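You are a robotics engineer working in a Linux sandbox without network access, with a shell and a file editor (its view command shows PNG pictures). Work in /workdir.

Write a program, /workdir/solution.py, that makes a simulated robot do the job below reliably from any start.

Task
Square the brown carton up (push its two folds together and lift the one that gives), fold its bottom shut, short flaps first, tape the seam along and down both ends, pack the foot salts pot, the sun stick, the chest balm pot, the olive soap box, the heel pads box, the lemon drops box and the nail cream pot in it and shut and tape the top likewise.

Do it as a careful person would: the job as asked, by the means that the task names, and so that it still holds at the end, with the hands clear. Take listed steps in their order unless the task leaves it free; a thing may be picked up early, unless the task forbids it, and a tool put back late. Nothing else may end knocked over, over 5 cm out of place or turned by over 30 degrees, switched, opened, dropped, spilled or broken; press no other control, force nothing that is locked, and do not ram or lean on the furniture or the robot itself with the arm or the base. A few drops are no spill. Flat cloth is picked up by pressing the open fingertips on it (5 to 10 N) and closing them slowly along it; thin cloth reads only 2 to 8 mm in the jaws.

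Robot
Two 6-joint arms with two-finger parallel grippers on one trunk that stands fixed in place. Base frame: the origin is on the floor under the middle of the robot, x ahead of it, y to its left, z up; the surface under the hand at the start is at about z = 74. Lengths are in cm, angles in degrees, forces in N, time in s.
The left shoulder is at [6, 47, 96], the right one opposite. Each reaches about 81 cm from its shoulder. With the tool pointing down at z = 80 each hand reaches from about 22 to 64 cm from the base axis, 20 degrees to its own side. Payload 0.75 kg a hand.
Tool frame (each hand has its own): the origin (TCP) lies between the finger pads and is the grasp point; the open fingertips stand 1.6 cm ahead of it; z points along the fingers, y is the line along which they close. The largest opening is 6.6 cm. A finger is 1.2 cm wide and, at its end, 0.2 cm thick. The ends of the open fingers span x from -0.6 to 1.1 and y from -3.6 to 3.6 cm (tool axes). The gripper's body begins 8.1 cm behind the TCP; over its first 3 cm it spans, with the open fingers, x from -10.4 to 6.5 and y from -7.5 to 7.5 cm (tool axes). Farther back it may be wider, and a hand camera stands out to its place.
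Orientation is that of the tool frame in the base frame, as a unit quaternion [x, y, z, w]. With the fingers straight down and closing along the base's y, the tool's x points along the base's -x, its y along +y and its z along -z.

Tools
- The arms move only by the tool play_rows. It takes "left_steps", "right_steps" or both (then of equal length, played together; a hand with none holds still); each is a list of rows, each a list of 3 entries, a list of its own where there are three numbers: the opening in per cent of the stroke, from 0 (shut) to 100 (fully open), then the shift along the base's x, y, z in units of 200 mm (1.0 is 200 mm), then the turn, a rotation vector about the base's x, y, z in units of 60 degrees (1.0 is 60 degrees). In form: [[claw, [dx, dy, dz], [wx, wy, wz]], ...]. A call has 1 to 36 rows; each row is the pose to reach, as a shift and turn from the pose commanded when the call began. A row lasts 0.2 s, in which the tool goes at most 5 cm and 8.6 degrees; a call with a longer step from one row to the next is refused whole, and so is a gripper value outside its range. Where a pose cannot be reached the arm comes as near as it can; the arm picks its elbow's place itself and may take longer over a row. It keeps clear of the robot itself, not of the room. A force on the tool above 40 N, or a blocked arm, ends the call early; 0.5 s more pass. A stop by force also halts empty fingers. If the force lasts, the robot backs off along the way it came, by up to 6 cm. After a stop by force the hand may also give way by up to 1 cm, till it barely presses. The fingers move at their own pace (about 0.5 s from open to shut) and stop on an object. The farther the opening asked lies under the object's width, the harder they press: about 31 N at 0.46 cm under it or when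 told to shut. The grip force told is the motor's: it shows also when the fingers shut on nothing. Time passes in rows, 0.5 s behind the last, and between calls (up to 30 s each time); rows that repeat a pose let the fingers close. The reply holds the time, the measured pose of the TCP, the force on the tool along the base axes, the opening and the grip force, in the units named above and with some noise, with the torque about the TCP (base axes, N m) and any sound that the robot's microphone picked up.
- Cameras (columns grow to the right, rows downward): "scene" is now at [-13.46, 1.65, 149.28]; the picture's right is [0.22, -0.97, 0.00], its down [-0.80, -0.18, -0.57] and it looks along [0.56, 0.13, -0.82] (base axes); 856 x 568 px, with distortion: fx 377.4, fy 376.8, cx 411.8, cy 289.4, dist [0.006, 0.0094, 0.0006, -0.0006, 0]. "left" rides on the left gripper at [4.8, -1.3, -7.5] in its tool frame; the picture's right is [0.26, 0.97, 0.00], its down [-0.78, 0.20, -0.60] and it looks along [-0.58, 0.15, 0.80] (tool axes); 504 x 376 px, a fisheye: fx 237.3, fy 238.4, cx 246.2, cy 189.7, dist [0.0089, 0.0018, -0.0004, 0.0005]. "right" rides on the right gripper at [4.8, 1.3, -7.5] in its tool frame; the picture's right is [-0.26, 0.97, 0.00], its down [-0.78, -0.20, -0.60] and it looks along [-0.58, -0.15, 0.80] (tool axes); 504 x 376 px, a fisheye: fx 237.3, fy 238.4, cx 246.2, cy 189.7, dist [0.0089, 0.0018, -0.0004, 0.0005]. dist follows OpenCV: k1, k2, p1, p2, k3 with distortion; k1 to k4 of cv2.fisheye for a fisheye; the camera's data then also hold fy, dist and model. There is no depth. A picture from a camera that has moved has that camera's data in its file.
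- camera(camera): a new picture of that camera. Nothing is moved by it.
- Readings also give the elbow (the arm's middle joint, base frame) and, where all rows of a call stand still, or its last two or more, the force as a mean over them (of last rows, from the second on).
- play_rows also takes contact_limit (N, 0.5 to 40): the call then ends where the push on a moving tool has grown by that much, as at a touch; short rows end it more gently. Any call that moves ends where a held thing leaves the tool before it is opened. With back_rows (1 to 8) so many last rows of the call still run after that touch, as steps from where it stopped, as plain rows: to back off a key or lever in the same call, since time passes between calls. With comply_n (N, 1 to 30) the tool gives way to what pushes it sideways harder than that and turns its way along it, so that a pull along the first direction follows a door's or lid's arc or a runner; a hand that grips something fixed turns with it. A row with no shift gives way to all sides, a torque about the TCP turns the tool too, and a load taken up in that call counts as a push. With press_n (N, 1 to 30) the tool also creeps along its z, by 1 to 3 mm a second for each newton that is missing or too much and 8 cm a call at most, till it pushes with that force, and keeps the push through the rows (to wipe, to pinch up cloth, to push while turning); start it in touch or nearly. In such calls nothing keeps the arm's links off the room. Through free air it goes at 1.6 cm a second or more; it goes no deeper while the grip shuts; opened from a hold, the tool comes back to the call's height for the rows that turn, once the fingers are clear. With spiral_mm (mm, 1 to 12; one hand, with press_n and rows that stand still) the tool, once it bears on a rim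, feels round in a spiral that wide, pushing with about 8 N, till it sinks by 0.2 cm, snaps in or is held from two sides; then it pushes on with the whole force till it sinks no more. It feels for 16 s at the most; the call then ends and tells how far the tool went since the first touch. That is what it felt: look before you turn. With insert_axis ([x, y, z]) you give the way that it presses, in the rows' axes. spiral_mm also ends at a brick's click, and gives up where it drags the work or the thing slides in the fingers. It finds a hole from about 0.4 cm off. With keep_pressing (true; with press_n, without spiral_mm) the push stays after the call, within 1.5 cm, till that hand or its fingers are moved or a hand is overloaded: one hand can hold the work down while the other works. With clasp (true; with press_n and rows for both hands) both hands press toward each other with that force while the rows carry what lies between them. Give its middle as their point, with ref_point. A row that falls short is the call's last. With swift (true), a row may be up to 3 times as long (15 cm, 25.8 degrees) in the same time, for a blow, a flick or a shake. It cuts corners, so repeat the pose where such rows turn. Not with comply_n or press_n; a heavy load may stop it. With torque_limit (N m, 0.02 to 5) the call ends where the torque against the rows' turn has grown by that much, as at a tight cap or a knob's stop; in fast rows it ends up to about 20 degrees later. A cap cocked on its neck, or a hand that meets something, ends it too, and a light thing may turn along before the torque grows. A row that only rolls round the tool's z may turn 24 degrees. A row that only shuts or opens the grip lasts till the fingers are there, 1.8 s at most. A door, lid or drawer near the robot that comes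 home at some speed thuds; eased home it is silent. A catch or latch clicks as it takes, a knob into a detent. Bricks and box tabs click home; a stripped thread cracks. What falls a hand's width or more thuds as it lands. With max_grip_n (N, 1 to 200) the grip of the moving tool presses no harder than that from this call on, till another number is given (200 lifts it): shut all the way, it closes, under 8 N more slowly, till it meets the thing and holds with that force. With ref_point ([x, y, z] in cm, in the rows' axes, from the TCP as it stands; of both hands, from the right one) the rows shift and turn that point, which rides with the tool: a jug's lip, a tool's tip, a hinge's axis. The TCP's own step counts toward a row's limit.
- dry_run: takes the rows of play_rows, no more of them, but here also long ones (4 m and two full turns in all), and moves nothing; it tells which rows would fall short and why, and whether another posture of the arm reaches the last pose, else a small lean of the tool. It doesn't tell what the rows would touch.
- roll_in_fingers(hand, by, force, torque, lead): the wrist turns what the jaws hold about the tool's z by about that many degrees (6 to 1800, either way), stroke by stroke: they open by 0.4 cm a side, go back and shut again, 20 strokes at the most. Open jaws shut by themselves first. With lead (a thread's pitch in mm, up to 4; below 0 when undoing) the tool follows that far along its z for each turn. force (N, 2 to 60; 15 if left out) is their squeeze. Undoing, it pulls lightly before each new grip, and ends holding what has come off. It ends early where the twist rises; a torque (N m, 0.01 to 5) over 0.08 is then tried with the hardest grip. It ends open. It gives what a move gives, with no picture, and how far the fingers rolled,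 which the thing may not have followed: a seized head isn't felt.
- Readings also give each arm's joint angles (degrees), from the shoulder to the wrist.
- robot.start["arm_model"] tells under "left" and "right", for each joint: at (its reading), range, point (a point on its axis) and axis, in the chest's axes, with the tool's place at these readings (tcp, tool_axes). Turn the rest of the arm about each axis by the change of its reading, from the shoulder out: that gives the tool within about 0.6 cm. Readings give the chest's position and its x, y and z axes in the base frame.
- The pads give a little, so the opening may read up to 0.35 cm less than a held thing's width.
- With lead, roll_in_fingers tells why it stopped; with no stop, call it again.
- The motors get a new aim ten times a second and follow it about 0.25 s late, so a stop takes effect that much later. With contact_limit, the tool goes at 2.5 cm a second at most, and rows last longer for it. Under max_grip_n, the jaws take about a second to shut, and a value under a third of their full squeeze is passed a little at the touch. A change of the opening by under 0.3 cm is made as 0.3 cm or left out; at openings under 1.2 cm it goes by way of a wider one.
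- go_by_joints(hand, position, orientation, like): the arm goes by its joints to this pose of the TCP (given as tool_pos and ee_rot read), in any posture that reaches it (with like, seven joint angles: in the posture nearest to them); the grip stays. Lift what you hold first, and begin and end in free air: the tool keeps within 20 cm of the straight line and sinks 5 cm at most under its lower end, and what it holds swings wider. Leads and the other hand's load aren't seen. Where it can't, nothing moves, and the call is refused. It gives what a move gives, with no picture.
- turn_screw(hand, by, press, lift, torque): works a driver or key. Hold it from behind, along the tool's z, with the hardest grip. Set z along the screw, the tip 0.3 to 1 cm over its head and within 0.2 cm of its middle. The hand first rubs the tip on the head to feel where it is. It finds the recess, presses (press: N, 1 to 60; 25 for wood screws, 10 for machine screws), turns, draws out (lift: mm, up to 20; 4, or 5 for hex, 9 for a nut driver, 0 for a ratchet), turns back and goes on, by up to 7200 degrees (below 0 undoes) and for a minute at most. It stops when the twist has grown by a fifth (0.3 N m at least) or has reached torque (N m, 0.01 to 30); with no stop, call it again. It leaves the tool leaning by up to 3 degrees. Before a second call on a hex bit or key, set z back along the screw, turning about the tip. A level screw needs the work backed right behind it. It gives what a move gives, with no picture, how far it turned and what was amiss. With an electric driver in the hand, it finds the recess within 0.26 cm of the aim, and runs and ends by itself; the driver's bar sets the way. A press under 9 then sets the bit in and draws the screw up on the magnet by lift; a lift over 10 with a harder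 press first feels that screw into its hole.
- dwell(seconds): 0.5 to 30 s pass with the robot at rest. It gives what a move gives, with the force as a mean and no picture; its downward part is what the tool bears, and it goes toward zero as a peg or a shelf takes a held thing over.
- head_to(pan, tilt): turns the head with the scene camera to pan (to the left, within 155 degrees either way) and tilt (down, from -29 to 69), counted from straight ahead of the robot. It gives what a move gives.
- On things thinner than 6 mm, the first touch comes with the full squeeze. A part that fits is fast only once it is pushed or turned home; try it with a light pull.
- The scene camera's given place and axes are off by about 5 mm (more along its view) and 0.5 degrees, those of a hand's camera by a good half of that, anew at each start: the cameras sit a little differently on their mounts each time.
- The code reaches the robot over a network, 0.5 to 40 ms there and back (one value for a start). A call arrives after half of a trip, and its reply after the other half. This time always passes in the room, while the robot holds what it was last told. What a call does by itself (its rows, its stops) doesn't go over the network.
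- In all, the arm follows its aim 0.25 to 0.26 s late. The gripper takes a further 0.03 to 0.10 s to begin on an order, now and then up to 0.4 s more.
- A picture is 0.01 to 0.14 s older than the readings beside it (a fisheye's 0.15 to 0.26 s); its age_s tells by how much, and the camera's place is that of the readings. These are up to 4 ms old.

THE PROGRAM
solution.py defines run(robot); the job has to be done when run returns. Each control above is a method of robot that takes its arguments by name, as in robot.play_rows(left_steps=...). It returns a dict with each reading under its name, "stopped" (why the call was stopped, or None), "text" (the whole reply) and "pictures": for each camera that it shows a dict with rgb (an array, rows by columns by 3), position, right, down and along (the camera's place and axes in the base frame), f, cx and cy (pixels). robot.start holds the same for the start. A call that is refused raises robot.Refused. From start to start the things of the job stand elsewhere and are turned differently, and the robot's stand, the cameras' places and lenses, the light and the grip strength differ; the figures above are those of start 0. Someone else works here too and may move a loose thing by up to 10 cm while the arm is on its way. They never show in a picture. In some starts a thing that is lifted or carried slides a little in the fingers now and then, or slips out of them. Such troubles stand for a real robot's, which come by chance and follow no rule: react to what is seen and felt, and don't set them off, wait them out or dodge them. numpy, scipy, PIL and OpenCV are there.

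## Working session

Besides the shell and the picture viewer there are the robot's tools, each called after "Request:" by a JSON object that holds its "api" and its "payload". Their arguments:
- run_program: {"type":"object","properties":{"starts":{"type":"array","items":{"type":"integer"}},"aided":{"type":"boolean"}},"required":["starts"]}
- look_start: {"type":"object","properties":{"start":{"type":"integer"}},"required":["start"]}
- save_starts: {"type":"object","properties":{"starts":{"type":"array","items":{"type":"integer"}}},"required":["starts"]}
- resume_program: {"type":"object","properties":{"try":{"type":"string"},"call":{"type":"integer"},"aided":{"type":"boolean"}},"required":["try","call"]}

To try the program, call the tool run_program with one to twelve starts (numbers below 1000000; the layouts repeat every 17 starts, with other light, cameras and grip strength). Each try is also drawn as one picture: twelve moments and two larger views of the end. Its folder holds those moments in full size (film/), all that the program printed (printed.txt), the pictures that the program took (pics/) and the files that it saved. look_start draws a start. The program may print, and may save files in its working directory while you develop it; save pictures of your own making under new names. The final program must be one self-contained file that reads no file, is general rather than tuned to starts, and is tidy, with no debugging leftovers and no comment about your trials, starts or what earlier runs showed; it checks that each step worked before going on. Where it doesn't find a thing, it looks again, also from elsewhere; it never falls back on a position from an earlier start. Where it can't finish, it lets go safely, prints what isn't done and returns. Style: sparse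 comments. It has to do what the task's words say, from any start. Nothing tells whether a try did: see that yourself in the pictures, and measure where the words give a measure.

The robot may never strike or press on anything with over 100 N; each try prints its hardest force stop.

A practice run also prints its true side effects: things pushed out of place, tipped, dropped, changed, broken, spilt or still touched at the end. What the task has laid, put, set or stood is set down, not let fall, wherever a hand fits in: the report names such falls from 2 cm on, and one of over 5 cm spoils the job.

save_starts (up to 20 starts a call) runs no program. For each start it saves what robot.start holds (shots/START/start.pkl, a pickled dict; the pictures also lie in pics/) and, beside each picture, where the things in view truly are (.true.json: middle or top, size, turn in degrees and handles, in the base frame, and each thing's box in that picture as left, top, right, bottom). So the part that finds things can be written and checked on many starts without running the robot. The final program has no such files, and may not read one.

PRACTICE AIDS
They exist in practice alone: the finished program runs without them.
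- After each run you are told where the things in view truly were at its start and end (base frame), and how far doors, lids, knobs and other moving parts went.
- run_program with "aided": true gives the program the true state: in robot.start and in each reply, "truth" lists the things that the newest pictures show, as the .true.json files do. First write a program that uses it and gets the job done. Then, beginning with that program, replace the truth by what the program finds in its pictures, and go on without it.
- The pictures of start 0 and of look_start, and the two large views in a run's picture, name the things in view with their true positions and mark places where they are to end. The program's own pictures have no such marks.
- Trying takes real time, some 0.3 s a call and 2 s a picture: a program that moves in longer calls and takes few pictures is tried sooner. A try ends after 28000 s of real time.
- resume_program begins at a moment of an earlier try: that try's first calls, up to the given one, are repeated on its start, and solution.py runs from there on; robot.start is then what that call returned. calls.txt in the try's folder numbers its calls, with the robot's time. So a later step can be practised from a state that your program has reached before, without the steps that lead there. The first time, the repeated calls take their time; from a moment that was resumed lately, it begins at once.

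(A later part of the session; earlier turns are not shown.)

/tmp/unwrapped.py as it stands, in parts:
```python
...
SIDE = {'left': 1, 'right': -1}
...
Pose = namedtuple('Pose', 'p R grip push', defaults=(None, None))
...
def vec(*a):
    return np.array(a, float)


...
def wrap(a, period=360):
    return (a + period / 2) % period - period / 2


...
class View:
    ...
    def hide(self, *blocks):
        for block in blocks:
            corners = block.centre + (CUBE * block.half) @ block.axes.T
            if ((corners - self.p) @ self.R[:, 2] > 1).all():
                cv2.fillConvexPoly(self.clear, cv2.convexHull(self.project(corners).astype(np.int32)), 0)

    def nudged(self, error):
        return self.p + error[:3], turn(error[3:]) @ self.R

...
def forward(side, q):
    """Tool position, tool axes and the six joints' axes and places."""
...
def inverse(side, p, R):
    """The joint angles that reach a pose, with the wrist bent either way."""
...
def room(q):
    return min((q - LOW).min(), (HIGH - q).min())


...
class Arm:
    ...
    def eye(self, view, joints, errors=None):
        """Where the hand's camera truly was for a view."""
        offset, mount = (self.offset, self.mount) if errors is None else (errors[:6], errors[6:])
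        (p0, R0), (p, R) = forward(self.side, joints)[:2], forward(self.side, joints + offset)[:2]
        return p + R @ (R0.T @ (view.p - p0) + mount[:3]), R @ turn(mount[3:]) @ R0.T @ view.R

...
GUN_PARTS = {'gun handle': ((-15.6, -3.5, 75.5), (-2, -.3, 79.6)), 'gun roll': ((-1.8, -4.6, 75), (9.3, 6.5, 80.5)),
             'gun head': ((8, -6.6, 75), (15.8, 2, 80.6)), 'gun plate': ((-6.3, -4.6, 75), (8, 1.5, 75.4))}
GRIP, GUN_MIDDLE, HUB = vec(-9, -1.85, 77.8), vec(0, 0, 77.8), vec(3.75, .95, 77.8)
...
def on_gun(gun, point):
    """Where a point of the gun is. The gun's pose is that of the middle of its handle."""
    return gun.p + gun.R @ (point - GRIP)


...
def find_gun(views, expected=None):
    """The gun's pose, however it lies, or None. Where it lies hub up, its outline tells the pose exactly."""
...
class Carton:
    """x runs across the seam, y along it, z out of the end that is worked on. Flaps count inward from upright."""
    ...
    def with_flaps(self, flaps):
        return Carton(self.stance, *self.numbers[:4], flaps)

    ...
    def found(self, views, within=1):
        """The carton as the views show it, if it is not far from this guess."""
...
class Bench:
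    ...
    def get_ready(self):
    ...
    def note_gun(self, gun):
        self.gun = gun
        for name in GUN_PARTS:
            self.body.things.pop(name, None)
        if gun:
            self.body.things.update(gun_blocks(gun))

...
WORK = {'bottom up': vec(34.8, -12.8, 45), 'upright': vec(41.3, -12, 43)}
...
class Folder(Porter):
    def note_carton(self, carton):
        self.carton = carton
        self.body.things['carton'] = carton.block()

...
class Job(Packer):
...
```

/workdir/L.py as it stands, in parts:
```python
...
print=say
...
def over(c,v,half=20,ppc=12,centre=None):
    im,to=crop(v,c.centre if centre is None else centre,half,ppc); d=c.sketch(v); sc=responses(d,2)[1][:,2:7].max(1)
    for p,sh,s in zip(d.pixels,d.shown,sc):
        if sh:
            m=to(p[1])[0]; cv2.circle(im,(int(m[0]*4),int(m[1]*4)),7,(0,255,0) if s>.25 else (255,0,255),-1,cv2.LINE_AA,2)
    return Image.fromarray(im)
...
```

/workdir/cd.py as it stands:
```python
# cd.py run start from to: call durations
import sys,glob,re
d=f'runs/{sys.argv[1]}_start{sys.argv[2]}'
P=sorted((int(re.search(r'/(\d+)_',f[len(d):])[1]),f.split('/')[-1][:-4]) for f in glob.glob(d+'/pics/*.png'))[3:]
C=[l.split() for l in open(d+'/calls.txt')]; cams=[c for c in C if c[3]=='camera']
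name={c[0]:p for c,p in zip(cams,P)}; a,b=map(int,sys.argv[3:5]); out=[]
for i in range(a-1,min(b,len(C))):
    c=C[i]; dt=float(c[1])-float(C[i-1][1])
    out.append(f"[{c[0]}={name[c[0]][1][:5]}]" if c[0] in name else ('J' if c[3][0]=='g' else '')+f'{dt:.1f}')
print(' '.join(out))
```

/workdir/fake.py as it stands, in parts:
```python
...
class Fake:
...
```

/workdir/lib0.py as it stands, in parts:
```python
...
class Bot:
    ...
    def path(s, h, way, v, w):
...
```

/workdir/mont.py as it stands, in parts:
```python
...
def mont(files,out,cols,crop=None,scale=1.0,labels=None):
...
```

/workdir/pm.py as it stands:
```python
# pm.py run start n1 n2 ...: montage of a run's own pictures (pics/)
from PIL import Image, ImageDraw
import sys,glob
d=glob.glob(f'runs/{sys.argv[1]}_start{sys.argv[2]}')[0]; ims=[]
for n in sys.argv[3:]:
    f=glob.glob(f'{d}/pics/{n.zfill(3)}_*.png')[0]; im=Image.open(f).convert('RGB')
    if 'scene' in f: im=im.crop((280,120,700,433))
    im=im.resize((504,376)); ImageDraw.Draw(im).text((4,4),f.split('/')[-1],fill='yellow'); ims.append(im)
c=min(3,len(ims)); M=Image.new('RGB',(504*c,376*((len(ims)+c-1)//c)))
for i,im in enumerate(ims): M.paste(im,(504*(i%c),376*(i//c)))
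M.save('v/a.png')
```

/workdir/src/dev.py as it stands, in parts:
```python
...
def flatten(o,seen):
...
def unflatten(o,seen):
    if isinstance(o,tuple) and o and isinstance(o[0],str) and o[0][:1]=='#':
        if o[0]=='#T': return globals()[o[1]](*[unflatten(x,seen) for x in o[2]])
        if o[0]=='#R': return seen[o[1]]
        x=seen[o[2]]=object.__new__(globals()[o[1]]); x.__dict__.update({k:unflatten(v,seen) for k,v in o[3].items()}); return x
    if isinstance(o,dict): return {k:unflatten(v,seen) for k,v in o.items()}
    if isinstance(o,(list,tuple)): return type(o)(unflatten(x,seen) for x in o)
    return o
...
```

```bash
cd /workdir && cat src/k_turn.py; cat mk2.py; cat e2.py; cat L.py
```

```text
# ---------------------------------------------------------------- turning the carton over

CORNER = vec(7.9, 11.4, 0)
CLASP, CLASP_BELOW = 14, 1.8


def cupping(k, middle, R, pitch, out=0, force=0):
    """Open fingers round one of two opposite corners; middle and R are the carton's, at the height of the clasp."""
    d = k * unit((1, 1, 0))
    tip = k * CORNER + (out - STROKE / 2 + .6 * abs(sin(pitch))) * d
    hand = frame(-d * cos(pitch) - Z * sin(pitch), -k * np.cross(d, Z))
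    return tip_at(middle + R @ tip, R @ hand, STROKE, (-k * force * R @ unit(CORNER), TIP * Z))


def clasping_way(k, start, goal, over):
    """Clasps the carton, takes it to a goal, rolling it over about its diagonal if need be, and lets go."""
    below = CLASP_BELOW * (1 if start.stance == 'bottom up' else -1)
    middle, end = start.centre - below * Z, goal.centre + ((below if over else -below) - .3) * Z
    corners = (start.panels.reshape(-1, 3) - middle) @ start.R
    yaw = goal.yaw + over * 2 * atan(*CORNER[:2])
    way = [cupping(k, middle + up * Z, start.R, 34, *step) for up, *step in ((7, 7), (0, 4.5), (0, 1.5), (0, 0), (0, 0, CLASP))]
    for t in np.linspace(0, 1, 25):
        R = rz(start.yaw + (yaw - start.yaw) * t) @ turn(186 * over * t * unit(CORNER))
        place = vec(*(middle + (end - middle) * t)[:2], BOARD + 1.5 + over - (corners @ R.T)[:, 2].min())
        way.append(cupping(k, place, R, (34 + 4 * t) * cos(186 * over * t), 0, CLASP))
    R = rz(yaw) @ turn(180 * over * unit(CORNER))
    leave = ((0, 0, CLASP), (0, 0, 3), (0, 1), (2.5, 4), (12, 6.5))
    return way + [cupping(k, end + up * Z, R, 38 * cos(180 * over), *step) for up, *step in leave]


class Turner(Taper):
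    def clasped(self):
        """Whether the hands, which press toward each other, are kept as far apart as the carton's corners would."""
        #D print('clasped', math.dist(self.left.pose.p, self.right.pose.p) - math.dist(self.left.aim.p, self.right.aim.p))
        return abs(math.dist(self.left.pose.p, self.right.pose.p) - math.dist(self.left.aim.p, self.right.aim.p)) < 2.5

    def clasp_and_move(self, goals):
        """Takes the carton in both hands to the goal that suits them best."""
        start, blocks = self.carton, self.body.obstacles('carton')

        def ways_to(goal):
            return {side: clasping_way(k, start, goal, goal.stance != start.stance) for side, k in SIDE.items()}

        def leeway(goal):
            return min(1, *(self.leeway(self.body.arms[side], way, blocks, -.5) for side, way in ways_to(goal).items()))

        goal = max(goals, key=leeway)
        if leeway(goal) <= -.5:
            raise Failed('the arms have no room to move the carton')
        ways = ways_to(goal)
        self.approach(**ways)
        self.follow(ways, slice(1, 2), speed=2)
        if not (self.follow(ways, slice(2, 5), speed=.7, hold=1) and self.clasped()):
            self.follow(ways, slice(3, None, -1), speed=1.5)
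            raise Failed('the hands missed the corners of the carton')
        #D self.dev('clasp')
        reached = 5
        for _ in range(4):
            if self.follow(ways, slice(reached, -5), speed=2.5, spin=6):
                break
            reached = min(range(5, 30), key=lambda i: steps_between(self.left.pose, ways['left'][i], .1, .5))
        #D self.dev('rolled')
        self.follow(ways, slice(-5, -3), speed=.6)  #D self.dev('down')
        self.follow(ways, slice(-3, None), speed=1.5)  #D self.dev('free')
        self.note_carton(goal)
        if goal.stance != start.stance:
            self.strips = []

    def turn_over(self):
        if self.carton.stance == 'bottom up':
            self.clasp_and_move([Carton('upright', x, y, yaw) for yaw in (0, -10, -20, -30) for x, y in ((39, -7), (39, -2), (36, -4))])
        self.see_carton()

    def is_workable(self):
        try:
            self.latching_ways()
        except Failed:
            return False
        return self.seam_in_reach() and self.steepest > 60

    def put_in_place(self, roughly=False):
        """Turns and shifts the carton to where both hands can work on it: by a long flap while it is open and empty."""
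        for _ in range(3):
            carton = self.carton
            goal = Carton(carton.stance, *WORK[carton.stance], carton.skew, carton.flaps)
            off = max(math.dist(carton.place, goal.place) / 1.5, abs(carton.yaw - goal.yaw) / 2.5)
            by_a_flap = abs(carton.flaps[NEAR]) < 35 and carton.flaps[[LEFT, RIGHT]].min() < DOWN_ALREADY and \
                not any(carton.encloses(item.centre) for item in self.items)
            if off < (3 if roughly and by_a_flap else .6) or (off < (1 if by_a_flap else 4) and self.is_workable()):
                return
            if by_a_flap:
                holds = [on_flap(NEAR, carton.flaps[NEAR], lean, radius=3.3) for lean in (0, -25, 25)]
                self.carry(self.right, NEAR, [(hold, 0) for hold in holds + flipped(holds)], goal)
            else:
                self.clasp_and_move([goal])
            self.see_carton()
import sys,glob,pickle,base64,zlib
# mk2.py [run start checkpoint]: solution.py = src/[a-y]_*.py + dev.py + e2.py
src=''.join(open(f).read() for f in sorted(glob.glob('src/[a-y]_*.py')))
import os,re
src=re.sub(r'(?m)^( *)#D ',r'\1',src).replace('  #D ','; ')
st='STATE=None\nCALL0=0\nFROM=None\n'
if len(sys.argv)>3:
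    run=glob.glob(f'runs/{sys.argv[1].zfill(3)}_start{sys.argv[2]}')[0]; raw=open(f'{run}/ck_{sys.argv[3]}.pkl','rb').read(); n=pickle.loads(raw)[0]
    st=f'STATE={base64.b64encode(zlib.compress(raw))!r}\nCALL0={n}\nFROM={sys.argv[3]!r}\n'; print('resume',run[5:],n)
open('solution.py','w').write(src+open('src/dev.py').read()+st+f"UNTIL={os.environ.get('UNTIL',99)}\nHALT={os.environ.get('HALT',0)}\n"+open(os.environ.get('DRIVER','e2.py')).read())
_find=Bench.find
def find_halting(j,it):
    try: return _find(j,it)
    except Failed as e:
        if HALT: save(j,'halt'); raise RuntimeError(e)
        raise
Bench.find=find_halting
def run(robot):
    global END,JOB
    robot=Spy(robot); j=restore(STATE,robot) if STATE else Job(robot); JOB=j; S=j.stages(); j.stage=getattr(j,'stage',0)
    for k,v in vars(Job(robot)).items(): vars(j).setdefault(k,v)
    if STATE and not hasattr(j,'v2'): j.stage+=(j.stage>4)+(j.stage>7)
    upgrade(j); j.v2=1; j.gun_hold=j.gun_hold or gun_hold(DROOP)
    for it in j.items: vars(it).setdefault('lost_at',None)
    try:
        while j.stage<min(len(S),UNTIL):
            END='top' if j.stage>5 else 'bottom'; print('==',S[j.stage][0]); t=j.do(S[j.stage][1])
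            if t: raise t
            j.stage+=1; save(j,f's{j.stage}')
    except Exception as e:
        import traceback; print(traceback.format_exc()); say('FAILED',j.stage,repr(e),[f.name for f in traceback.extract_tb(e.__traceback__)][1:])
    say('stage',j.stage,'call',robot.n,f'cpu {time.process_time():.0f}')
import glob
import re
exec(re.sub(r'(?m)^( *)#D ',r'\1',''.join(open(f).read() for f in sorted(glob.glob('/workdir/src/[a-y]_*.py')))).replace('  #D ','; '))
CALL0=0
exec(open('/workdir/src/dev.py').read())
print=say
from PIL import Image
from mont import mont
def shots(run):
    run=glob.glob(f'/workdir/runs/{str(run).zfill(3)}*')[0]; out=[]
    with open(run+'/shots.pkl','rb') as f:
        while True:
            try: n,tag,cam,c,tr,r=pickle.load(f)
            except EOFError: return out
            c['rgb']=cv2.imdecode(c['rgb'],1); out.append((n,tag,cam,c,tr,r))
import tools
def view(S,target=(36,-9,92),f=700,w=504,h=376,cols=3):
    mont([tools.upright(s[3],list(target),f=f,w=w,h=h) if s[2]=='scene' else Image.fromarray(s[3]['rgb']).resize((w,h)) for s in S],'/workdir/v/a.png',cols,labels=[f'{s[0]} {s[1]}' for s in S])
HAND=np.array([(0,3.6,1.6),(0,-3.6,1.6)]+[(x,y,z) for x in (-2.5,2.5) for y in (-7.5,7.5) for z in (-8.1,-11)]+[(6.5,y,z) for y in (-2,2) for z in (-7.5,-11)]+[(-10.4,y,z) for y in (-3,3) for z in (-9,-15)]+[(x,y,-20) for x in (-4,4) for y in (-4,4)])
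def clear(P):
    W=P.p+HAND@P.R.T; plat=np.maximum(W[:,0]-18.5,W[:,2]-83.3).min()
    return min(plat,(W[2:,2]-74.9).min())
def track(side,way,q=None,first=None):
    Q=[]
    for P in way:
        S=postures(side,P.p,P.R)
        if not S: return None
        q=(S[first or 0] if q is None else min(S,key=lambda s:np.abs(s-q).max())); Q.append(q)
    return np.array(Q)
def marg(side,way):
    best=-99
    for f in (0,1):
        Q=track(side,way,first=f)
        if Q is not None: best=max(best,min(min(room(q) for q in Q),60-np.abs(np.diff(Q,axis=0)).max() if len(Q)>1 else 99))
    return best
def yawn(y): return vec(-sin(y),cos(y),0)

def shots(run,start=None):
    run=sorted(glob.glob(f'/workdir/runs/{str(run).zfill(3)}_start{"*" if start is None else start}'))[0]; out=[]
    with open(run+'/shots.pkl','rb') as f:
        while True:
            try: n,tag,cam,c,tr,r=pickle.load(f)
            except EOFError: return out
            c['rgb']=cv2.imdecode(c['rgb'],1); out.append((n,tag,cam,c,tr,r))
def ortho(v,x0,x1,y0,y1,z,ppc=10,F=None):
    xs=x1-np.arange(int((x1-x0)*ppc))/ppc; ys=y1-np.arange(int((y1-y0)*ppc))/ppc
    A,B=np.meshgrid(xs,ys,indexing='ij'); P=np.stack([A,B,np.full(A.shape,z)],-1)
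    if F is not None: P=F[0]+P@F[1].T
    uv=v.project(P).astype(np.float32)
    return cv2.remap(v.rgb,uv[...,0],uv[...,1],cv2.INTER_CUBIC)
def draw(d,s=None,scale=1):
    im=cv2.resize(d.view.rgb,None,fx=scale,fy=scale,interpolation=cv2.INTER_CUBIC)
    for i,m in enumerate(d.pixels[:,1]):
        if not d.shown[i] or np.abs(m).max()>3000: continue
        m=(m+.5)*scale-.5; cv2.circle(im,tuple(int(x*4) for x in m),5,(0,255,0) if s is None or s[i]>.25 else (255,0,255),-1,cv2.LINE_AA,2)
    return Image.fromarray(im)
def ck(run,start,name='ready'):
    return unflatten(pickle.load(open(f'/workdir/runs/{run:03d}_start{start}/ck_{name}.pkl','rb'))[1],{})
def trueview(j,s):
    v=View(s[3]); cam=s[2]
    v.p,v.R=v.nudged(j.body.head) if cam=='scene' else j.body.arms[cam].eye(v,np.delete(vec(*s[5][cam+'_joint angles']),2)); return v
import json
def truth(st):
    T={}
    for f in sorted(glob.glob(f'/workdir/shots/{st%17}/pics/*.true.json')):
        for t in json.load(open(f))['things']: T[t['name']]=t
    return T
def calibrated(st):
    from fake import Fake
    j=Job(Fake()); b=j.body; j.board,j.flat,b.head,A=pickle.load(open(f'/workdir/runs/063_start{st}/cal.pkl','rb'))
    for h,(o,m) in A.items(): b.arms[h].offset,b.arms[h].mount=o,m
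    return j
def crop(v,c,half=24,ppc=12):
    a=unit(c-v.p); r=unit(np.cross(a,Z)); d=np.cross(a,r); n=int(2*half*ppc); t=(np.arange(n)-n/2)/ppc
    P=c+t[None,:,None]*r+t[:,None,None]*d; uv=v.project(P).astype(np.float32)
    im=cv2.remap(v.rgb,uv[...,0],uv[...,1],cv2.INTER_CUBIC)
    def to(px):
        R=v.rays(px.reshape(-1,2)); W=v.p+R*(((c-v.p)@a)/(R@a))[:,None]-c
        return np.column_stack([W@r,W@d])*ppc+n/2
    return im,to
def sheet(run,start,tags=None,ck_=None,c=None,cols=4,half=22,ppc=8,cam=None,out='v/a.png'):
    S=[s for s in shots(run,start) if (tags is None or s[0] in tags or s[1] in tags) and (cam is None or s[2]==cam)]
    n=int(2*half*ppc)
    ims=[Image.fromarray(crop(View(s[3]),vec(*(c or (37,-6,86))),half,ppc)[0]) if s[2]=='scene' else Image.fromarray(s[3]['rgb']).resize((n,n*3//4)) for s in S]
    mont(ims,out,cols,labels=[f'{s[0]} {s[1]}' for s in S])
def over(c,v,half=20,ppc=12,centre=None):
    im,to=crop(v,c.centre if centre is None else centre,half,ppc); d=c.sketch(v); sc=responses(d,2)[1][:,2:7].max(1)
    for p,sh,s in zip(d.pixels,d.shown,sc):
        if sh:
            m=to(p[1])[0]; cv2.circle(im,(int(m[0]*4),int(m[1]*4)),7,(0,255,0) if s>.25 else (255,0,255),-1,cv2.LINE_AA,2)
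    return Image.fromarray(im)
def why(j,arm,way,but=('carton',)):
    out=[]; blocks=j.body.obstacles(*but)
    for q in arm.postures(way[1],-30):
        (B,a),(A,b)=arm.follow(q,way[:1]),arm.follow(q,way[2:]); Q=np.array(B[::-1]+A)
        g=[gap(padded(arm.balls(p,way[1].grip)),blocks) for p in Q]
        out.append(f'room{min(a,b):.0f} gap{min(g):.1f}@{np.argmin(g)}/{len(Q)} lo{fm(Q.min(0),0)} hi{fm(Q.max(0),0)}')
    return ' || '.join(out)
def forces(run,st):
    F=[]
    with open(f'/workdir/runs/{run:03d}_start{st}/forces.pkl','rb') as f:
        while True:
            try: F.append(pickle.load(f))
            except EOFError: return F
```

```bash
cd /workdir && cat runs/141_start54/pics/407_left.json; echo; cat fake.py; cat src/d_fit.py; grep -n "SURVEY" src/*.py; cat src/dev.py | head -80
```

```text
{"position": [32.96, 26.39, 114.65], "right": [0.9634, 0.2679, -0.0112], "down": [0.1927, -0.6626, 0.7238], "along": [0.1865, -0.6995, -0.6899], "f": 237.3, "cx": 246.2, "cy": 189.7, "fy": 238.4, "dist": [0.0089, 0.0018, -0.0004, 0.0005], "model": "fisheye", "age_s": 0.202}
from L import *
class Fake:
    Refused=RuntimeError
    def __init__(s,q=None):
        s.q=q or {'left':vec(37.1,11.8,83.7,0,85.5,36.9),'right':vec(53.9,25.9,67.8,0,87.3,53.7)}; s.g=dict(left=6.59,right=6.59); s.t=0; s.log=[]; s.calls=0; s.tag=''; s.watch=None; s.start=s.reply()
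    def reply(s):
        s.calls+=1; r={'stopped':None}
        for h in SIDE: r[h+'_joint angles']=np.insert(s.q[h],2,0); r[h+'_opening']=max(.3,s.g[h])
        return r
    def note(s):
        s.log.append((s.tag,dict(s.q),dict(s.g)))
        if s.watch: s.watch(s)
    def play_rows(s,left_steps=None,right_steps=None,**o):
        W={h:w for h,w in (('left',left_steps),('right',right_steps)) if w}; P={h:forward(h,s.q[h]) for h in W}
        for i in range(len(list(W.values())[0])):
            for h,w in W.items():
                g,d,r=w[i]; Q=[wrap(q) for q in inverse(h,P[h][0]+20*vec(*d),turn(60*vec(*r))@P[h][1])]
                q=min(Q,key=lambda q:np.abs(q-s.q[h]).max())
                if room(q)<-.5 and q[2]>14 or np.abs(q-s.q[h]).max()>40 or q[4]*s.q[h][4]<0: print('BAD',s.tag,h,fm(s.q[h],0),fm(q,0))
                s.q[h]=q; s.g[h]=g*STROKE/100
            s.t+=.2; s.note()
        s.t+=.5; return s.reply()
    def go_by_joints(s,hand,position,orientation,like):
        q=np.delete(like,2)
        for x in np.linspace(s.q[hand],q,6): s.q[hand]=x; s.note()
        s.t+=1.5; return s.reply()
    def head_to(s,**a): return s.reply()
    def dwell(s,seconds): s.t+=seconds; return s.reply()


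# ---------------------------------------------------------------- fitting edges to pictures

STEP, LINE, EITHER = 0, 1, 2
Edges = namedtuple('Edges', 'points kind')
Sketch = namedtuple('Sketch', 'view pixels kind shown')


def edges(lines):
    """Cuts lines (start, end, kind, number of pieces) into pieces, each with its start, middle and end."""
    points = [np.add(a, np.subtract(b, a) * ((np.arange(n)[:, None] + (0, .5, 1)) / n)[..., None]) for a, b, _, n in lines]
    return Edges(np.concatenate(points), np.repeat([line[2] for line in lines], [line[3] for line in lines]))


def sketch(view, pieces, shown=1, eye=None):
    p, R = eye or (view.p, view.R)
    return Sketch(view, view.project(pieces.points, eye), pieces.kind, shown * ((pieces.points[:, 1] - p) @ R[:, 2] > 3))


def responses(drawn, reach):
    """For each piece, its normal, and how much the picture looks like its edge at each half pixel's offset."""
    a, middle, b = np.moveaxis(drawn.pixels, 1, 0)
    length = np.linalg.norm(b - a, axis=1)
    normal = (b - a)[:, ::-1] * (1, -1) / (length[:, None] + 1e-6)
    t = np.linspace(-.85, .85, 8)[:, None]
    along = middle[:, None] + (b - a)[:, None] * t / 2 + ((a + b) / 2 - middle)[:, None] * t ** 2
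    offsets = np.arange(-reach - 3, reach + 3.1, .5)
    grid = along[:, :, None] + normal[:, None, None] * offsets[:, None]
    grid = grid.astype(np.float32).reshape(-1, len(offsets), 2)
    seen = cv2.remap(drawn.view.clear, grid, None, cv2.INTER_NEAREST).reshape(len(a), 8, -1)
    tone = cv2.remap(drawn.view.tone, grid, None, cv2.INTER_LINEAR).reshape(len(a), 8, -1, 3)
    seen = seen[:, :, :-12] * seen[:, :, 12:]
    step = np.linalg.norm(((tone[:, :, 8:-4] - tone[:, :, 4:-8]) * seen[..., None]).mean(1), axis=2) * 1.3
    light = tone[..., 0]
    line = ((np.minimum(light[:, :, :-12], light[:, :, 12:]) - light[:, :, 6:-6]) * seen).mean(1).clip(0) * 2
    strength = np.choose(drawn.kind[:, None], [step, line, np.maximum(step, 1.5 * line)])
    near = cv2.dilate(strength, np.ones((1, 11), np.uint8)) + 1e-4
    weight = drawn.shown * np.clip(length / 8, 0, 1)
    return normal, (strength / near) ** 3 * near / (near + .08) * weight[:, None]


def linearised(model, x, spread, reach):
    drawn = model(x)
    normal, table = map(np.vstack, zip(*(responses(d, reach) for d in drawn)))
    middles = [np.vstack([d.pixels[:, 1] for d in sketches])
               for sketches in [drawn] + [model(x + .05 * step) for step in np.diag(spread)]]
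    return ((np.array(middles[1:]) - middles[0]) * normal).sum(2).T / .05, table.astype(np.float32)


def search(model, guess, spread, reach=24):
    """The numbers, near a guess, with which the model's edges lie best on the pictures, and each piece's score."""
    rng = np.random.default_rng(0)
    guess, spread = np.asarray(guess, float), np.asarray(spread, float)
    x, one = guess, np.eye(len(guess))
    for limit, size in ((reach, 3000), (7, 400)):
        J, table = linearised(model, x, spread, limit)
        used = table.max(1) > 0
        if not used.any():
            break
        J, table = J[used], np.pad(table[used], ((0, 0), (1, 1)))
        stiffness = J.T @ J / len(J)
        crowd = rng.multivariate_normal(0 * x, np.linalg.inv(one + stiffness / (limit / 2.5) ** 2), size)
        for blur in np.repeat(np.geomspace(limit / 6, .6, 5), 2):
            soft = cv2.GaussianBlur(table, (0, 1), 2 * blur) * (1 + blur) ** .5
            at = np.clip(np.rint(2 * (crowd @ J.T + limit) + 1), 0, table.shape[1] - 1).astype(int)
            score = soft[np.arange(len(J)), at].sum(1) - .5 * ((crowd + (x - guess) / spread) ** 2).sum(1)
            best = crowd[np.argsort(-score)[:40]]
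            jitter = rng.multivariate_normal(0 * x, np.linalg.inv(4 * one + stiffness / blur ** 2 * len(x)), 400)
            crowd = np.vstack([best, best[(40 * rng.random(400) ** 2).astype(int)] + jitter])
        x = x + best[:5].mean(0) * spread
    return refine(model, x, guess, spread)


def refine(model, x, guess, spread, rounds=3):
    offsets = np.arange(-4, 4.1, .5)
    for _ in range(rounds):
        J, table = linearised(model, x, spread, 4)
        near = table * np.exp(-offsets ** 2 / 18)
        peak = near.argmax(1)
        around = table ** 2 * (np.abs(offsets - offsets[peak, None]) < 1.1)
        off = around @ offsets / (around.sum(1) + 1e-9)
        step = np.zeros(len(x))
        for _ in range(4):
            score = table[np.arange(len(table)), peak] / (1 + (off - J @ step) ** 2 / 2)
            step = np.linalg.solve(J.T * score @ J + np.eye(len(x)), J.T * score @ off - (x - guess) / spread)
        x = x + step * spread
    return x, score
src/e_calib.py:5:SURVEY = [(15, 22, 93, 60, 78, 4), (13, 28, 89, 57, 81, 86), (40, -13, 150, 125, 25, 55), (71, 40, 54, -17, 92, 57),
src/g_bench.py:36:            for q in SURVEY:
import pickle, base64, zlib
np.set_printoptions(precision=2, suppress=True, linewidth=160)
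def fm(v, n=1): return '(' + ','.join(f'{x:.{n}f}' for x in v) + ')'
say=print
def print(*a,**k):
    with open('log.txt','a') as o: say(*a,file=o,**k)
    if a and isinstance(a[0],str) and a[0][:4] in ('STOP','SHOR','Once'): say(*[str(x)[:90] for x in a])
class Spy:
    """dev wrapper: keeps the newest truth, logs everything"""
    def __init__(s, robot): s.merge = None; s._r = robot; s.start = robot.start; s.Refused = robot.Refused; s.T = {}; s.last = robot.start; s.n = CALL0; s.tag = ''; s.note(robot.start)
    def note(s, r):
        if r.get('truth'): s.T = {t['name'].replace('brown carton ', ''): t for t in r['truth']}
        if s.merge is not None and r.get('truth'): s.merge.update(s.T)
        if 'time_s' in r: s.last = r
    def __getattr__(s, k):
        f = getattr(s._r, k)
        def g(**a):
            r = f(**a); s.n += 1; s.note(r)
            if r.get('stopped'): print('STOP', s.n, r['stopped'][:150])
            for key in r:
                if 'reach' in key: print('SHORT', s.n, key[:10], r[key])
            if k == 'camera':
                c = r['pictures'][a['camera']]
                with open('shots.pkl', 'ab') as o: pickle.dump((s.n, s.tag, a['camera'], {**c, 'rgb': cv2.imencode('.png', c['rgb'])[1]}, r.get('truth'), {k: v for k, v in s.last.items() if k not in ('pictures', 'text', 'truth')}), o)
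            return r
        return g
def flatten(o,seen):
    if isinstance(o,(Spy,View)): return None
    if isinstance(o,tuple) and hasattr(o,'_fields'): return ('#T',type(o).__name__,[flatten(x,seen) for x in o])
    if type(o).__name__ in globals() and hasattr(o,'__dict__') and not isinstance(o,np.ndarray):
        if id(o) in seen: return ('#R',id(o))
        seen.add(id(o)); return ('#O',type(o).__name__,id(o),{k:flatten(v,seen) for k,v in o.__dict__.items() if not callable(v)})
    if isinstance(o,dict): return {k:flatten(v,seen) for k,v in o.items()}
    if isinstance(o,(list,tuple)): return type(o)(flatten(x,seen) for x in o)
    return o
def unflatten(o,seen):
    if isinstance(o,tuple) and o and isinstance(o[0],str) and o[0][:1]=='#':
        if o[0]=='#T': return globals()[o[1]](*[unflatten(x,seen) for x in o[2]])
        if o[0]=='#R': return seen[o[1]]
        x=seen[o[2]]=object.__new__(globals()[o[1]]); x.__dict__.update({k:unflatten(v,seen) for k,v in o[3].items()}); return x
    if isinstance(o,dict): return {k:unflatten(v,seen) for k,v in o.items()}
    if isinstance(o,(list,tuple)): return type(o)(unflatten(x,seen) for x in o)
    return o
def save(j,name): pickle.dump((j.body.robot.n,flatten(j,set())),open(f'ck_{name}.pkl','wb'))
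def restore(blob,robot):
    j=unflatten(pickle.loads(zlib.decompress(base64.b64decode(blob)))[1],{}); j.body.robot=robot; return j
def flaps(b):
    return ' '.join(f"{''.join(w[0] for w in n.split()[:2])}={t['now']:.0f}" for n, t in sorted(b.robot.T.items()) if 'flap' in n)
def tbox(b, end='bottom'):
    T = b.robot.T; P = {k: vec(*T[f'{k} {end} flap']['pivot']) for k in ('left', 'right', 'front', 'back') if f'{k} {end} flap' in T}
    if 'left' in P and 'right' in P: c = (P['left'] + P['right']) / 2; n = unit((P['left'] - P['right']) * vec(1, 1, 0))
    else: c = (P['front'] + P['back']) / 2 - .4 * Z; n = unit(np.cross(Z, P['back'] - P['front']))
    return c, n * np.sign(n @ vec(-.5, 1, 0))
def guntrue(b):
    t = b.robot.T['red tape gun']; h = vec(*t['handles'][0]); d = unit(vec(*t['centre']) - h)
    w = unit(np.cross(d, -b.right.pose.R[:, 1])); u = turn(-10.2 * w) @ d; G = np.column_stack([u, np.cross(w, u), w])
    return h + 23.5 * u - 3.3 * G[:, 1], G
END='bottom'
def tcart(T):
    """true state from the truth list: walls and flaps"""
    s=''
    for n in ('left wall','right wall'):
        if n in T: s=f"a={T[n]['now']:.0f}"; break
    else:
        if 'back wall' in T: s=f"a={180-T['back wall']['now']:.0f}"
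    s+=' '+' '.join(f"{''.join(w[0] for w in n.split()[:2])}={t['now']:.0f}" for n,t in sorted(T.items()) if 'flap' in n and (abs(t['now'])>1.5 or END in n))
    if 'brown carton' in T: t=T['brown carton']; s+=f" C{t['centre']} y{t['yaw']} t{t['tilt']}"
    return s
def dev(j,tag,cam='scene'):
    r=j.body.robot; r.tag=tag; r.camera(camera=cam)
    print(r.n,tag,*[f"{a.side[0]}{fm(a.pose.p-a.aim.p)}o{a.opening:.1f}" for a in (j.left,j.right)],tcart(r.T),*j.body.sounds); j.body.sounds=[]
Job.dev=dev
_see=Folder.see_carton
def see_logged(j,*arms):
    r=j.body.robot; r.tag='seen'; r.merge={}; c=_see(j,*arms); T,r.merge=r.merge,None; print(r.n,'seen',fm(j.carton.numbers),f'{j.score:.0f} |',tcart(T)); arms or save(j,f'c{r.n}'); return c
Folder.see_carton=see_logged
def seen(j,*arms): return j.see_carton(*arms)
def gunlog(j,tag):
    r=j.body.robot; r.tag=str(tag); r.camera(camera='scene'); c=j.carton; a=j.right; h=j.gun_hold
    s=f'{r.n} {tag} read{fm((a.pose.p+a.pose.R@(-h.p@h.R)-c.top)@c.R)}'
```

```bash
cd /workdir && cat > U.py <<'EOF'
# offline view of an unaided run: j,V=load(run,start); V(n) is the corrected View of picture n
from L import *
from fake import Fake
import os
_s=pickle.load(open('/workdir/shots/0/start.pkl','rb'))
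MOUNT={}
for h in SIDE:
    v=View(_s['pictures'][h]); p,R=forward(h,np.delete(vec(*_s[h+'_joint angles']),2))[:2]; MOUNT[h]=R.T@(v.p-p),R.T@v.R
def toolof(v,h):
    R=v.R@MOUNT[h][1].T; u,_,w=np.linalg.svd(R); R=u@w; return Pose(v.p-R@MOUNT[h][0],R)
def load(run,start):
    d=f'/workdir/runs/{run}_start{start}/pics'
    F={}
    for f in glob.glob(d+'/*.png'):
        n,cam=f.split('/')[-1][:-4].split('_')
        if int(n): F[int(n)]=cam,f
    def raw(n,wood=None):
        cam,f=F[n]; c=json.load(open(f[:-4]+'.json')); c['rgb']=np.array(Image.open(f).convert('RGB')); return View(c,wood)
    j=Job(Fake()); b=j.body; order=sorted(F); queue=list(order)
    def V(n,near=None):
        cam=F[n][0]; v=raw(n,b.wood.get(cam))
        if cam=='scene': v.p,v.R=v.nudged(b.head)
        else:
            arm=b.arms[cam]; P=toolof(v,cam); near=arm.q if near is None else near
            arm.joints=min([wrap(q) for q in inverse(cam,P.p,P.R)],key=lambda q:np.abs(q-near).max()+1000*(room(q)<-1))
            v.p,v.R=arm.eye(v,arm.joints)
        return v
    def look(arm=None):
        n=queue.pop(0); assert F[n][0]==(arm.side if arm else 'scene'),(n,F[n]); return V(n)
    f=f'/workdir/runs/{run}_start{start}/job.pkl'
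    if os.path.exists(f):
        j=unflatten(pickle.load(open(f,'rb')),{}); b=j.body; b.robot=Fake({h:b.arms[h].joints for h in SIDE})
    else:
        b.look=look; j.get_ready(); del b.look; pickle.dump(flatten(j,set()),open(f,'wb'))
    def W(n,near=None):
        v=V(n,near); v.hide(*(block for name,block in b.things.items() if name in GUN_PARTS)); return v
    W.F=F; W.plain=V
    return j,W
EOF
cat > c80.py <<'EOF'
from U import *
j,V=load(141,54)
print(j.board,j.flat,j.gun.p)
ims=[]
c=Carton('bottom up',*WORK['bottom up'],0,(90,)*4)
c,s=c.found([V(380),V(381)]); print(c.numbers,s)
for ns in ((406,407,408),(420,421,422),(441,442,443),(457,458,459),(472,473,474)):
    vs=[V(n) for n in ns]
    if ns[0]==420: c=c.with_flaps((20,45,20,45))
    c,s=c.found(vs); print(ns,c.numbers,s)
    if ns[0]<450: ims+=[over(c,v,22,10) for v in vs]
mont(ims,'v/a.png',3)
EOF
time python c80.py
```

```text
   [2.42] [1.49] (35.1,-47.0,77.7,1.5,0.5,-3.9)
   [1.56] [1.43] (34.1,-46.8,77.9,27.5,-3.6,177.6)
   [2.34] [1.23] (33.5,-45.8,79.1,11.5,-15.3,-73.5)
   [1.95] [0.] (27.7,-39.2,89.5,234.3,48.0,-99.1)
   [2.24] [0.44] (32.1,-44.2,81.6,9.7,-9.5,107.1)
logger gunseen AttributeError("'Fake' object has no attribute 'T'")
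[40.7  -5.91  2.14] [40.71 -6.05  2.25] [ 34.72 -46.82  77.8 ]
[ 35.74 -14.04  42.77   0.44  90.    90.    90.    90.  ] 71.56392296627817
(406, 407, 408) [ 35.56 -12.2   41.56   2.03  90.    90.    90.    90.  ] 94.10028266838805
(420, 421, 422) [ 35.5  -12.22  41.28   2.16  50.89 -11.07  53.66  87.66] 108.24359005343823
(441, 442, 443) [ 31.13 -18.46  31.16   1.24  52.78 -24.58  53.68  90.34] 106.02793966993684
(457, 458, 459) [ 29.67 -23.49  23.39   0.26  52.   -24.58  52.07  91.02] 94.06031029626396
(472, 473, 474) [ 29.68 -23.5   23.38   0.02  51.94 -24.98  52.54  92.  ] 93.71891091420558
real	0m16.231s
user	0m25.677s
sys	0m0.191s
```

View /workdir/v/a.png

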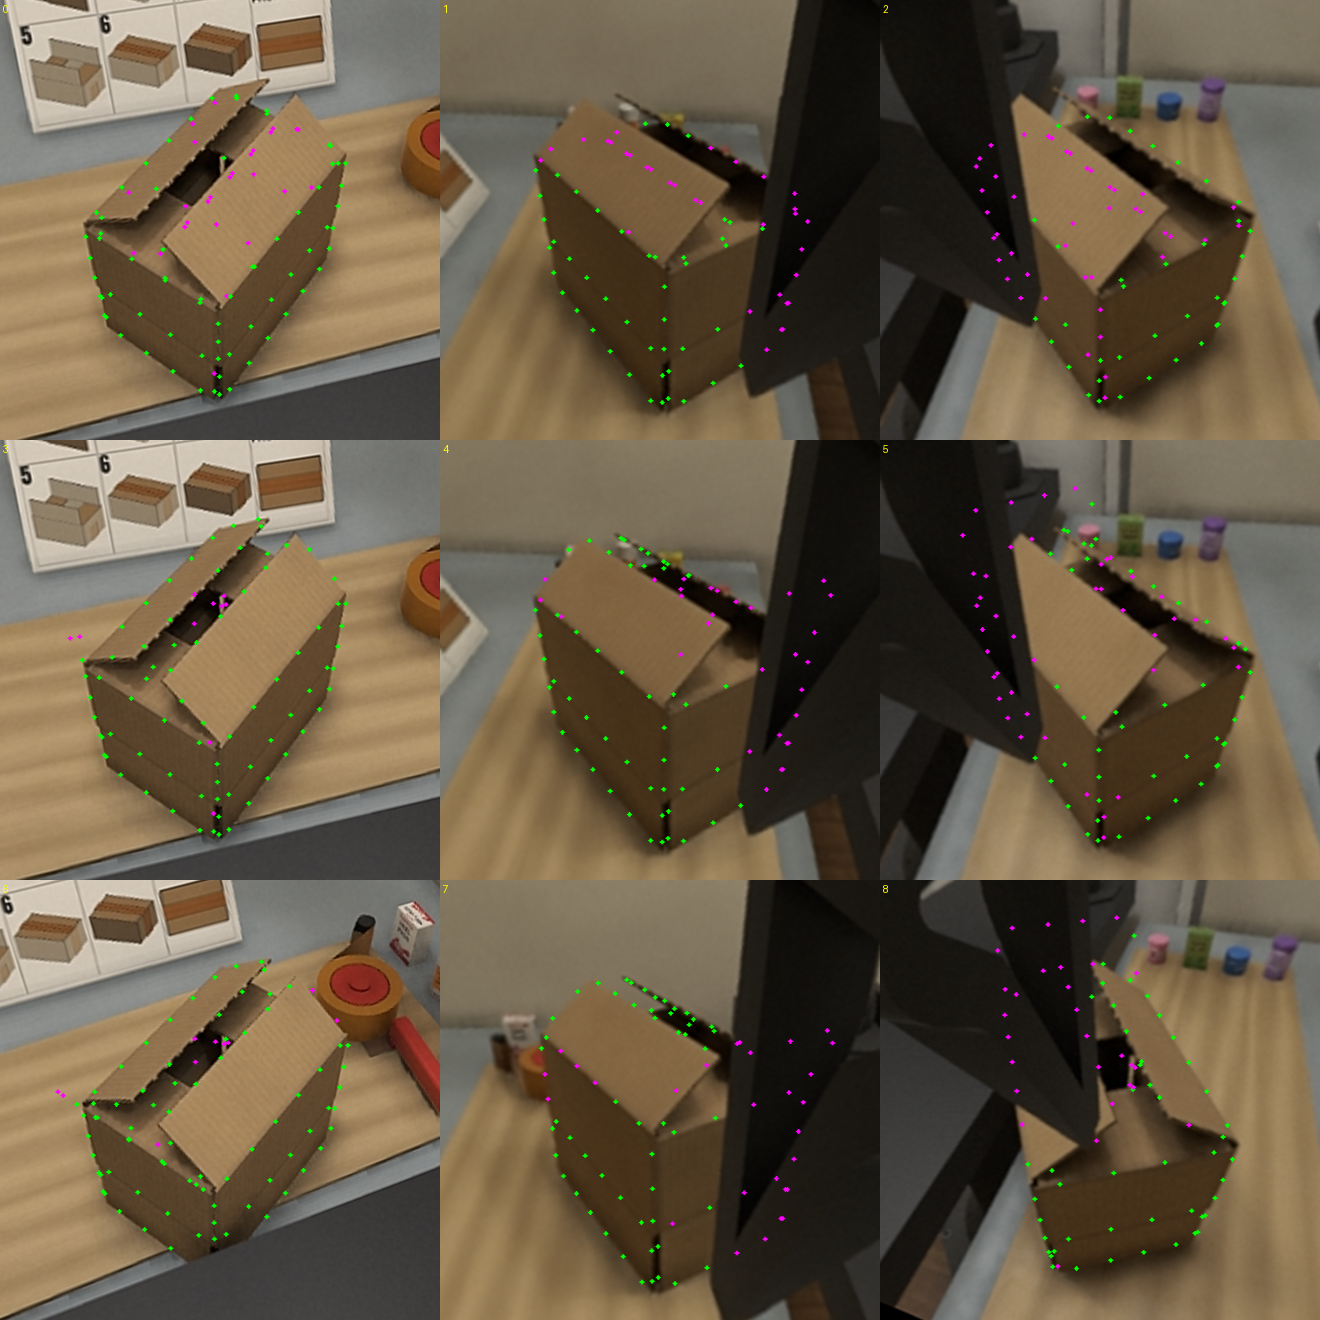

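```bash
cd /workdir && cat src/f_jgun.py; ls runs/141_start55/pics | grep png | tail -50 | tr '\n' ' '; echo; python cd.py 141 55 740 862; grep -n "def leeway" -A22 src/h_goods.py
```

```text
# ---------------------------------------------------------------- finding the tape gun

def ring(x, y, z, radius, count, kind):
    a = (np.arange(count)[:, None] + (0, .5, 1)) * 360 / count
    return Edges(np.stack([x + radius * cos(a), y + radius * sin(a), z + 0 * a], -1), np.full(count, kind))


GUN_EDGES = joined(ring(3.75, .95, 80.3, 5.4, 14, STEP), ring(3.75, .95, 80.3, 3.67, 12, EITHER), edges([
    ((-15.3, -3, 79.3), (-2.7, -3, 79.3), STEP, 6), ((-15.3, -.7, 79.3), (-2.7, -.7, 79.3), STEP, 6),
    ((-15.3, -3, 79.3), (-15.3, -.7, 79.3), STEP, 1), ((-2.7, -3, 79.3), (-2.7, -.7, 79.3), STEP, 1)]))
GUN_PARTS = {'gun handle': ((-15.6, -3.5, 75.5), (-2, -.3, 79.6)), 'gun roll': ((-1.8, -4.6, 75), (9.3, 6.5, 80.5)),
             'gun head': ((8, -6.6, 75), (15.8, 2, 80.6)), 'gun plate': ((-6.3, -4.6, 75), (8, 1.5, 75.4))}
GRIP, GUN_MIDDLE, HUB = vec(-9, -1.85, 77.8), vec(0, 0, 77.8), vec(3.75, .95, 77.8)
GUN_HANDLE = Item('handle', (12.6, 2.3, 3), 'red', (1, 'red'))
GUN_ROLL = Item('roll', (10.8, 5), 'orange', (0, 'orange', 'red', 'grey'), (.99, 'orange'), (1, 'orange', 'red'))

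# The ways in which the gun can come to rest: its handle's height, its pitch and its roll.
GUN_RESTS = (77.8, 0, 0), (77.2, -4, 180), (78.5, -21, -90), (90, 50, -90), (81.5, -7, 90)


def on_gun(gun, point):
    """Where a point of the gun is. The gun's pose is that of the middle of its handle."""
    return gun.p + gun.R @ (point - GRIP)


def astray(gun, home):
    """How far the gun is out of that place, in parts of what is allowed."""
    shift = math.dist(on_gun(gun, GUN_MIDDLE), on_gun(home, GUN_MIDDLE))
    return max(shift / 5, np.linalg.norm(turn_of(gun.R @ home.R.T)) / 30)


def gun_blocks(gun):
    blocks = {name: between_corners(*corners) for name, corners in GUN_PARTS.items()}
    return {name: Block(on_gun(gun, block.centre), gun.R, block.half) for name, block in blocks.items()}


def resting_gun(views, expected, height, *tilts):
    """The pose near this way of resting that suits the colours best: its worth, the pose and whether it convinces."""
    rng = np.random.default_rng(0)
    spots = np.array([(x, y, height) for x in np.arange(18, 90, 1.5) for y in np.arange(-70, 40, 1.5)])
    red = sum(sample(cv2.blur(view.shares['red'] * view.clear, (5, 5)), view.project(spots)) for view in views)
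    crowd = np.array([(*spot, yaw, *tilts) for spot in spots[np.argsort(-red)[:50]] for yaw in range(0, 360, 12)])
    for i in range(14):
        guns = Pose(crowd[:, :3], Rotation.from_euler('ZYX', crowd[:, 3:], True).as_matrix())
        handle = np.clip([GUN_HANDLE.likeness(view, guns.p, guns.R, i > 1) for view in views], 0, None)
        roll = np.clip([GUN_ROLL.likeness(view, on_gun(guns, HUB), guns.R, i > 1) / 2 for view in views], 0, None)
        worth = (handle + roll).sum(0) - (((crowd[:, 4:] - tilts) / 50) ** 2).sum(1)
        worth += .15 * (guns.R * expected.R).sum((1, 2)) if expected else .3 * np.abs(guns.R[:, 2, 2])
        best, *others = np.argsort(-worth)[:16]
        crowd = scattered(crowd[[best, *others]], vec(1, 1, .4, 6, 3, 6) * .82 ** i, rng)
    #D worth[best] > 1.5 and print('  ', handle[:, best], roll[:, best], fm(crowd[0]))
    gun, score = Pose(guns.p[best], guns.R[best]), (handle + roll)[:, best].max()
    if expected and astray(gun, expected) < 1.5:
        return worth[best], gun, score > .8
    return worth[best], gun, score > 1.3 and roll[:, best].max() > .25


def find_gun(views, expected=None):
    """The gun's pose, however it lies, or None. Where it lies hub up, its outline tells the pose exactly."""
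    _, gun, convincing = max((resting_gun(views, expected, *rest) for rest in GUN_RESTS), key=lambda fit: fit[0])
    if not convincing:
        return None
    if gun.R[2, 2] < .9:
        return gun
    yaw = atan(gun.R[1, 0], gun.R[0, 0])
    guesses = [(*(on_gun(gun, HUB) - rz(yaw + by) @ HUB)[:2], yaw + by) for by in (0, -2, 2)]
    x, y, yaw = best_search(lambda at: [sketch(view, placed(GUN_EDGES, *at)) for view in views], guesses, (1.5, 1.5, 2))[0]
    return Pose(rz(yaw) @ GRIP + (x, y, 0), rz(yaw))
632_right.png 638_right.png 639_scene.png 648_right.png 655_left.png 662_left.png 674_right.png 681_right.png 682_scene.png 691_right.png 699_left.png 705_left.png 716_right.png 725_right.png 726_scene.png 735_right.png 740_right.png 747_right.png 748_scene.png 757_right.png 772_scene.png 773_left.png 774_right.png 789_scene.png 790_left.png 797_scene.png 798_left.png 806_scene.png 807_right.png 811_scene.png 812_right.png 819_scene.png 832_scene.png 837_scene.png 838_right.png 846_scene.png 847_left.png 848_right.png 849_scene.png 852_left.png 855_right.png 868_scene.png 869_left.png 870_right.png 883_scene.png 884_left.png 885_right.png 898_scene.png 899_left.png 900_right.png 
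J1.0 2.8 0.7 [743=789_s] [744=790_l] 6.5 0.7 0.7 0.7 6.0 3.3 [751=797_s] [752=798_l] 1.4 3.8 1.1 1.1 1.3 2.1 0.7 [760=806_s] [761=807_r] 3.6 0.7 0.7 [765=811_s] [766=812_r] 3.0 1.1 3.1 1.1 1.8 4.9 [773=819_s] 1.7 0.7 2.1 2.0 5.5 4.6 6.1 4.2 2.1 4.3 2.3 5.1 [786=832_s] 4.6 2.0 1.4 1.7 [791=837_s] [792=838_r] 4.2 5.7 J0.8 0.7 3.3 J0.7 0.7 [800=846_s] [801=847_l] [802=848_r] [803=849_s] 2.0 0.7 [806=852_l] 1.9 0.7 [809=855_r] 13.0 1.1 2.9 0.7 0.7 1.2 3.9 0.7 2.9 0.8 3.1 0.7 [822=868_s] [823=869_l] [824=870_r] 13.4 1.1 2.9 0.7 0.8 1.1 3.1 0.7 3.0 0.7 3.2 0.7 [837=883_s] [838=884_l] [839=885_r] 13.3 1.1 3.0 0.7 0.8 1.1 3.1 0.7 3.0 0.7 3.2 0.7 [852=898_s] [853=899_l] [854=900_r] 13.7 1.2 2.9 0.7 0.7 1.1 3.1 0.8
32:    def leeway(self, arm, way, blocks, least=.2):
33-        """The room that the arm has along a way, in cm; its joints' room counts too."""
34-        for q in sorted(arm.postures(way[1], 3), key=room, reverse=True):
35-            if gap(padded(arm.balls(q, way[1].grip)), blocks) < least:
36-                break
37-            (before, a), (after, b) = arm.follow(q, way[:1]), arm.follow(q, way[2:])
38-            if min(a, b) > 3:
39-                return min(a / 6, b / 6, gap(padded(np.vstack([arm.balls(p, way[1].grip) for p in before + after])), blocks))
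40-        return -1
41-
42-    def picks(self, item, arm, swing):
43-        """The best way to take an item at each pitch and depth, with its worth."""
44-        blocks, found = self.body.obstacles(item.name), []
45-        for pitch, worth, holds in item.holds():
46-            options = []
47-            for hold in holds:
48-                pick = held_at(item, hold, swing)
49-                if pick.R[2, 2] < -.05 and abs(pick.R[2, 1]) < .6:
50-                    leeway = self.leeway(arm, pick_way(pick), blocks)
51-                    if leeway > .2:
52-                        options.append((worth + min(leeway, 1.5) + min(hold.grip - item.width(hold.R), 2.5) / 2 - 2 * abs(pick.R[2, 1])
53-                                        - np.abs(arm.posture(pick, arm.q) - arm.q).max() / 600, pitch, hold))
54-            found += sorted(options, key=lambda option: -option[0])[:1]
```

```bash
cd /workdir && cat > c81.py <<'EOF'
from U import *
j,V=load(141,55)
print(j.board,j.gun.p)
c=Carton('upright',*WORK['upright'],0,(90,)*4)
j.note_gun(None)
c,s=c.found([V(846),V(847),V(848)]); print(c.numbers,s); j.note_carton(c)
for ns in ((837,838),(846,),(846,848)):
    g=find_gun([V.plain(n) for n in ns],j.gun_home); print(ns,g.p,Rotation.from_matrix(g.R).as_euler('ZYX',True), on_gun(g,GUN_MIDDLE))
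EOF
python c81.py; python pm.py 141 55 832 837 838 846 848 855
```

```text
   [2.32] [1.32] (34.9,-42.8,77.0,-0.3,0.0,0.4)
   [1.48] [1.33] (35.6,-43.0,76.6,21.6,-1.3,183.6)
   [2.33] [1.26] (34.3,-42.1,78.2,7.1,-11.1,-70.7)
   [1.88] [0.] (27.6,-35.8,88.8,231.7,51.8,-103.1)
   [2.13] [0.38] (32.8,-40.3,81.1,3.8,-1.6,70.7)
logger gunseen AttributeError("'Fake' object has no attribute 'T'")
[41.94 -1.74 -0.38] [ 34.14 -42.23  77.8 ]
[ 42.17 -11.81  44.14   0.    90.    90.    90.    90.  ] 89.41189656347633
   [1.02 0.  ] [1.1  0.14] (22.1,-28.2,77.8,330.0,4.4,-5.6)
   [1.19 0.  ] [0.61 0.  ] (23.1,-29.2,77.0,336.6,-11.0,179.3)
   [1.05 0.  ] [0.57 0.  ] (22.3,-28.4,79.3,327.0,-18.4,-83.9)
   [0.99 0.  ] [0.56 0.  ] (28.1,-27.7,89.3,306.2,42.5,-90.0)
   [1.44 0.  ] [0. 0.] (27.1,-30.2,82.0,336.9,-17.0,89.2)
(837, 838) [ 20.29 -26.98  77.8 ] [-30.33   0.     0.  ] [ 28.99 -29.92  77.8 ]
   [1.04] [1.13] (22.5,-28.6,77.0,328.5,4.0,-2.0)
   [1.53] [0.54] (25.1,-30.2,76.2,332.3,-1.3,176.1)
   [1.23] [0.53] (23.2,-28.8,77.7,325.7,-17.2,-91.7)
   [0.92] [0.57] (27.5,-27.3,90.3,306.5,43.4,-89.7)
   [1.41] [0.] (27.0,-30.2,82.0,335.8,-13.6,82.7)
(846,) [ 21.4  -27.68  77.8 ] [-28.96   0.     0.  ] [ 30.17 -30.42  77.8 ]
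   [0.88 1.45] [1.1  0.82] (20.8,-27.2,80.4,327.4,5.8,-12.0)
   [0.   0.75] [1.13 1.16] (20.2,-26.0,78.5,348.2,-3.2,181.3)
   [1.   0.99] [0.56 0.19] (22.2,-27.7,80.0,322.9,-15.8,-84.4)
   [0.   0.72] [0.73 0.35] (27.9,-33.1,90.4,8.0,56.4,-83.6)
   [0.94 1.4 ] [0.5  0.17] (21.0,-27.4,80.7,327.6,1.2,90.0)
(846, 848) [ 19.93 -26.76  77.8 ] [-29.91   0.     0.  ] [ 28.66 -29.64  77.8 ]
```

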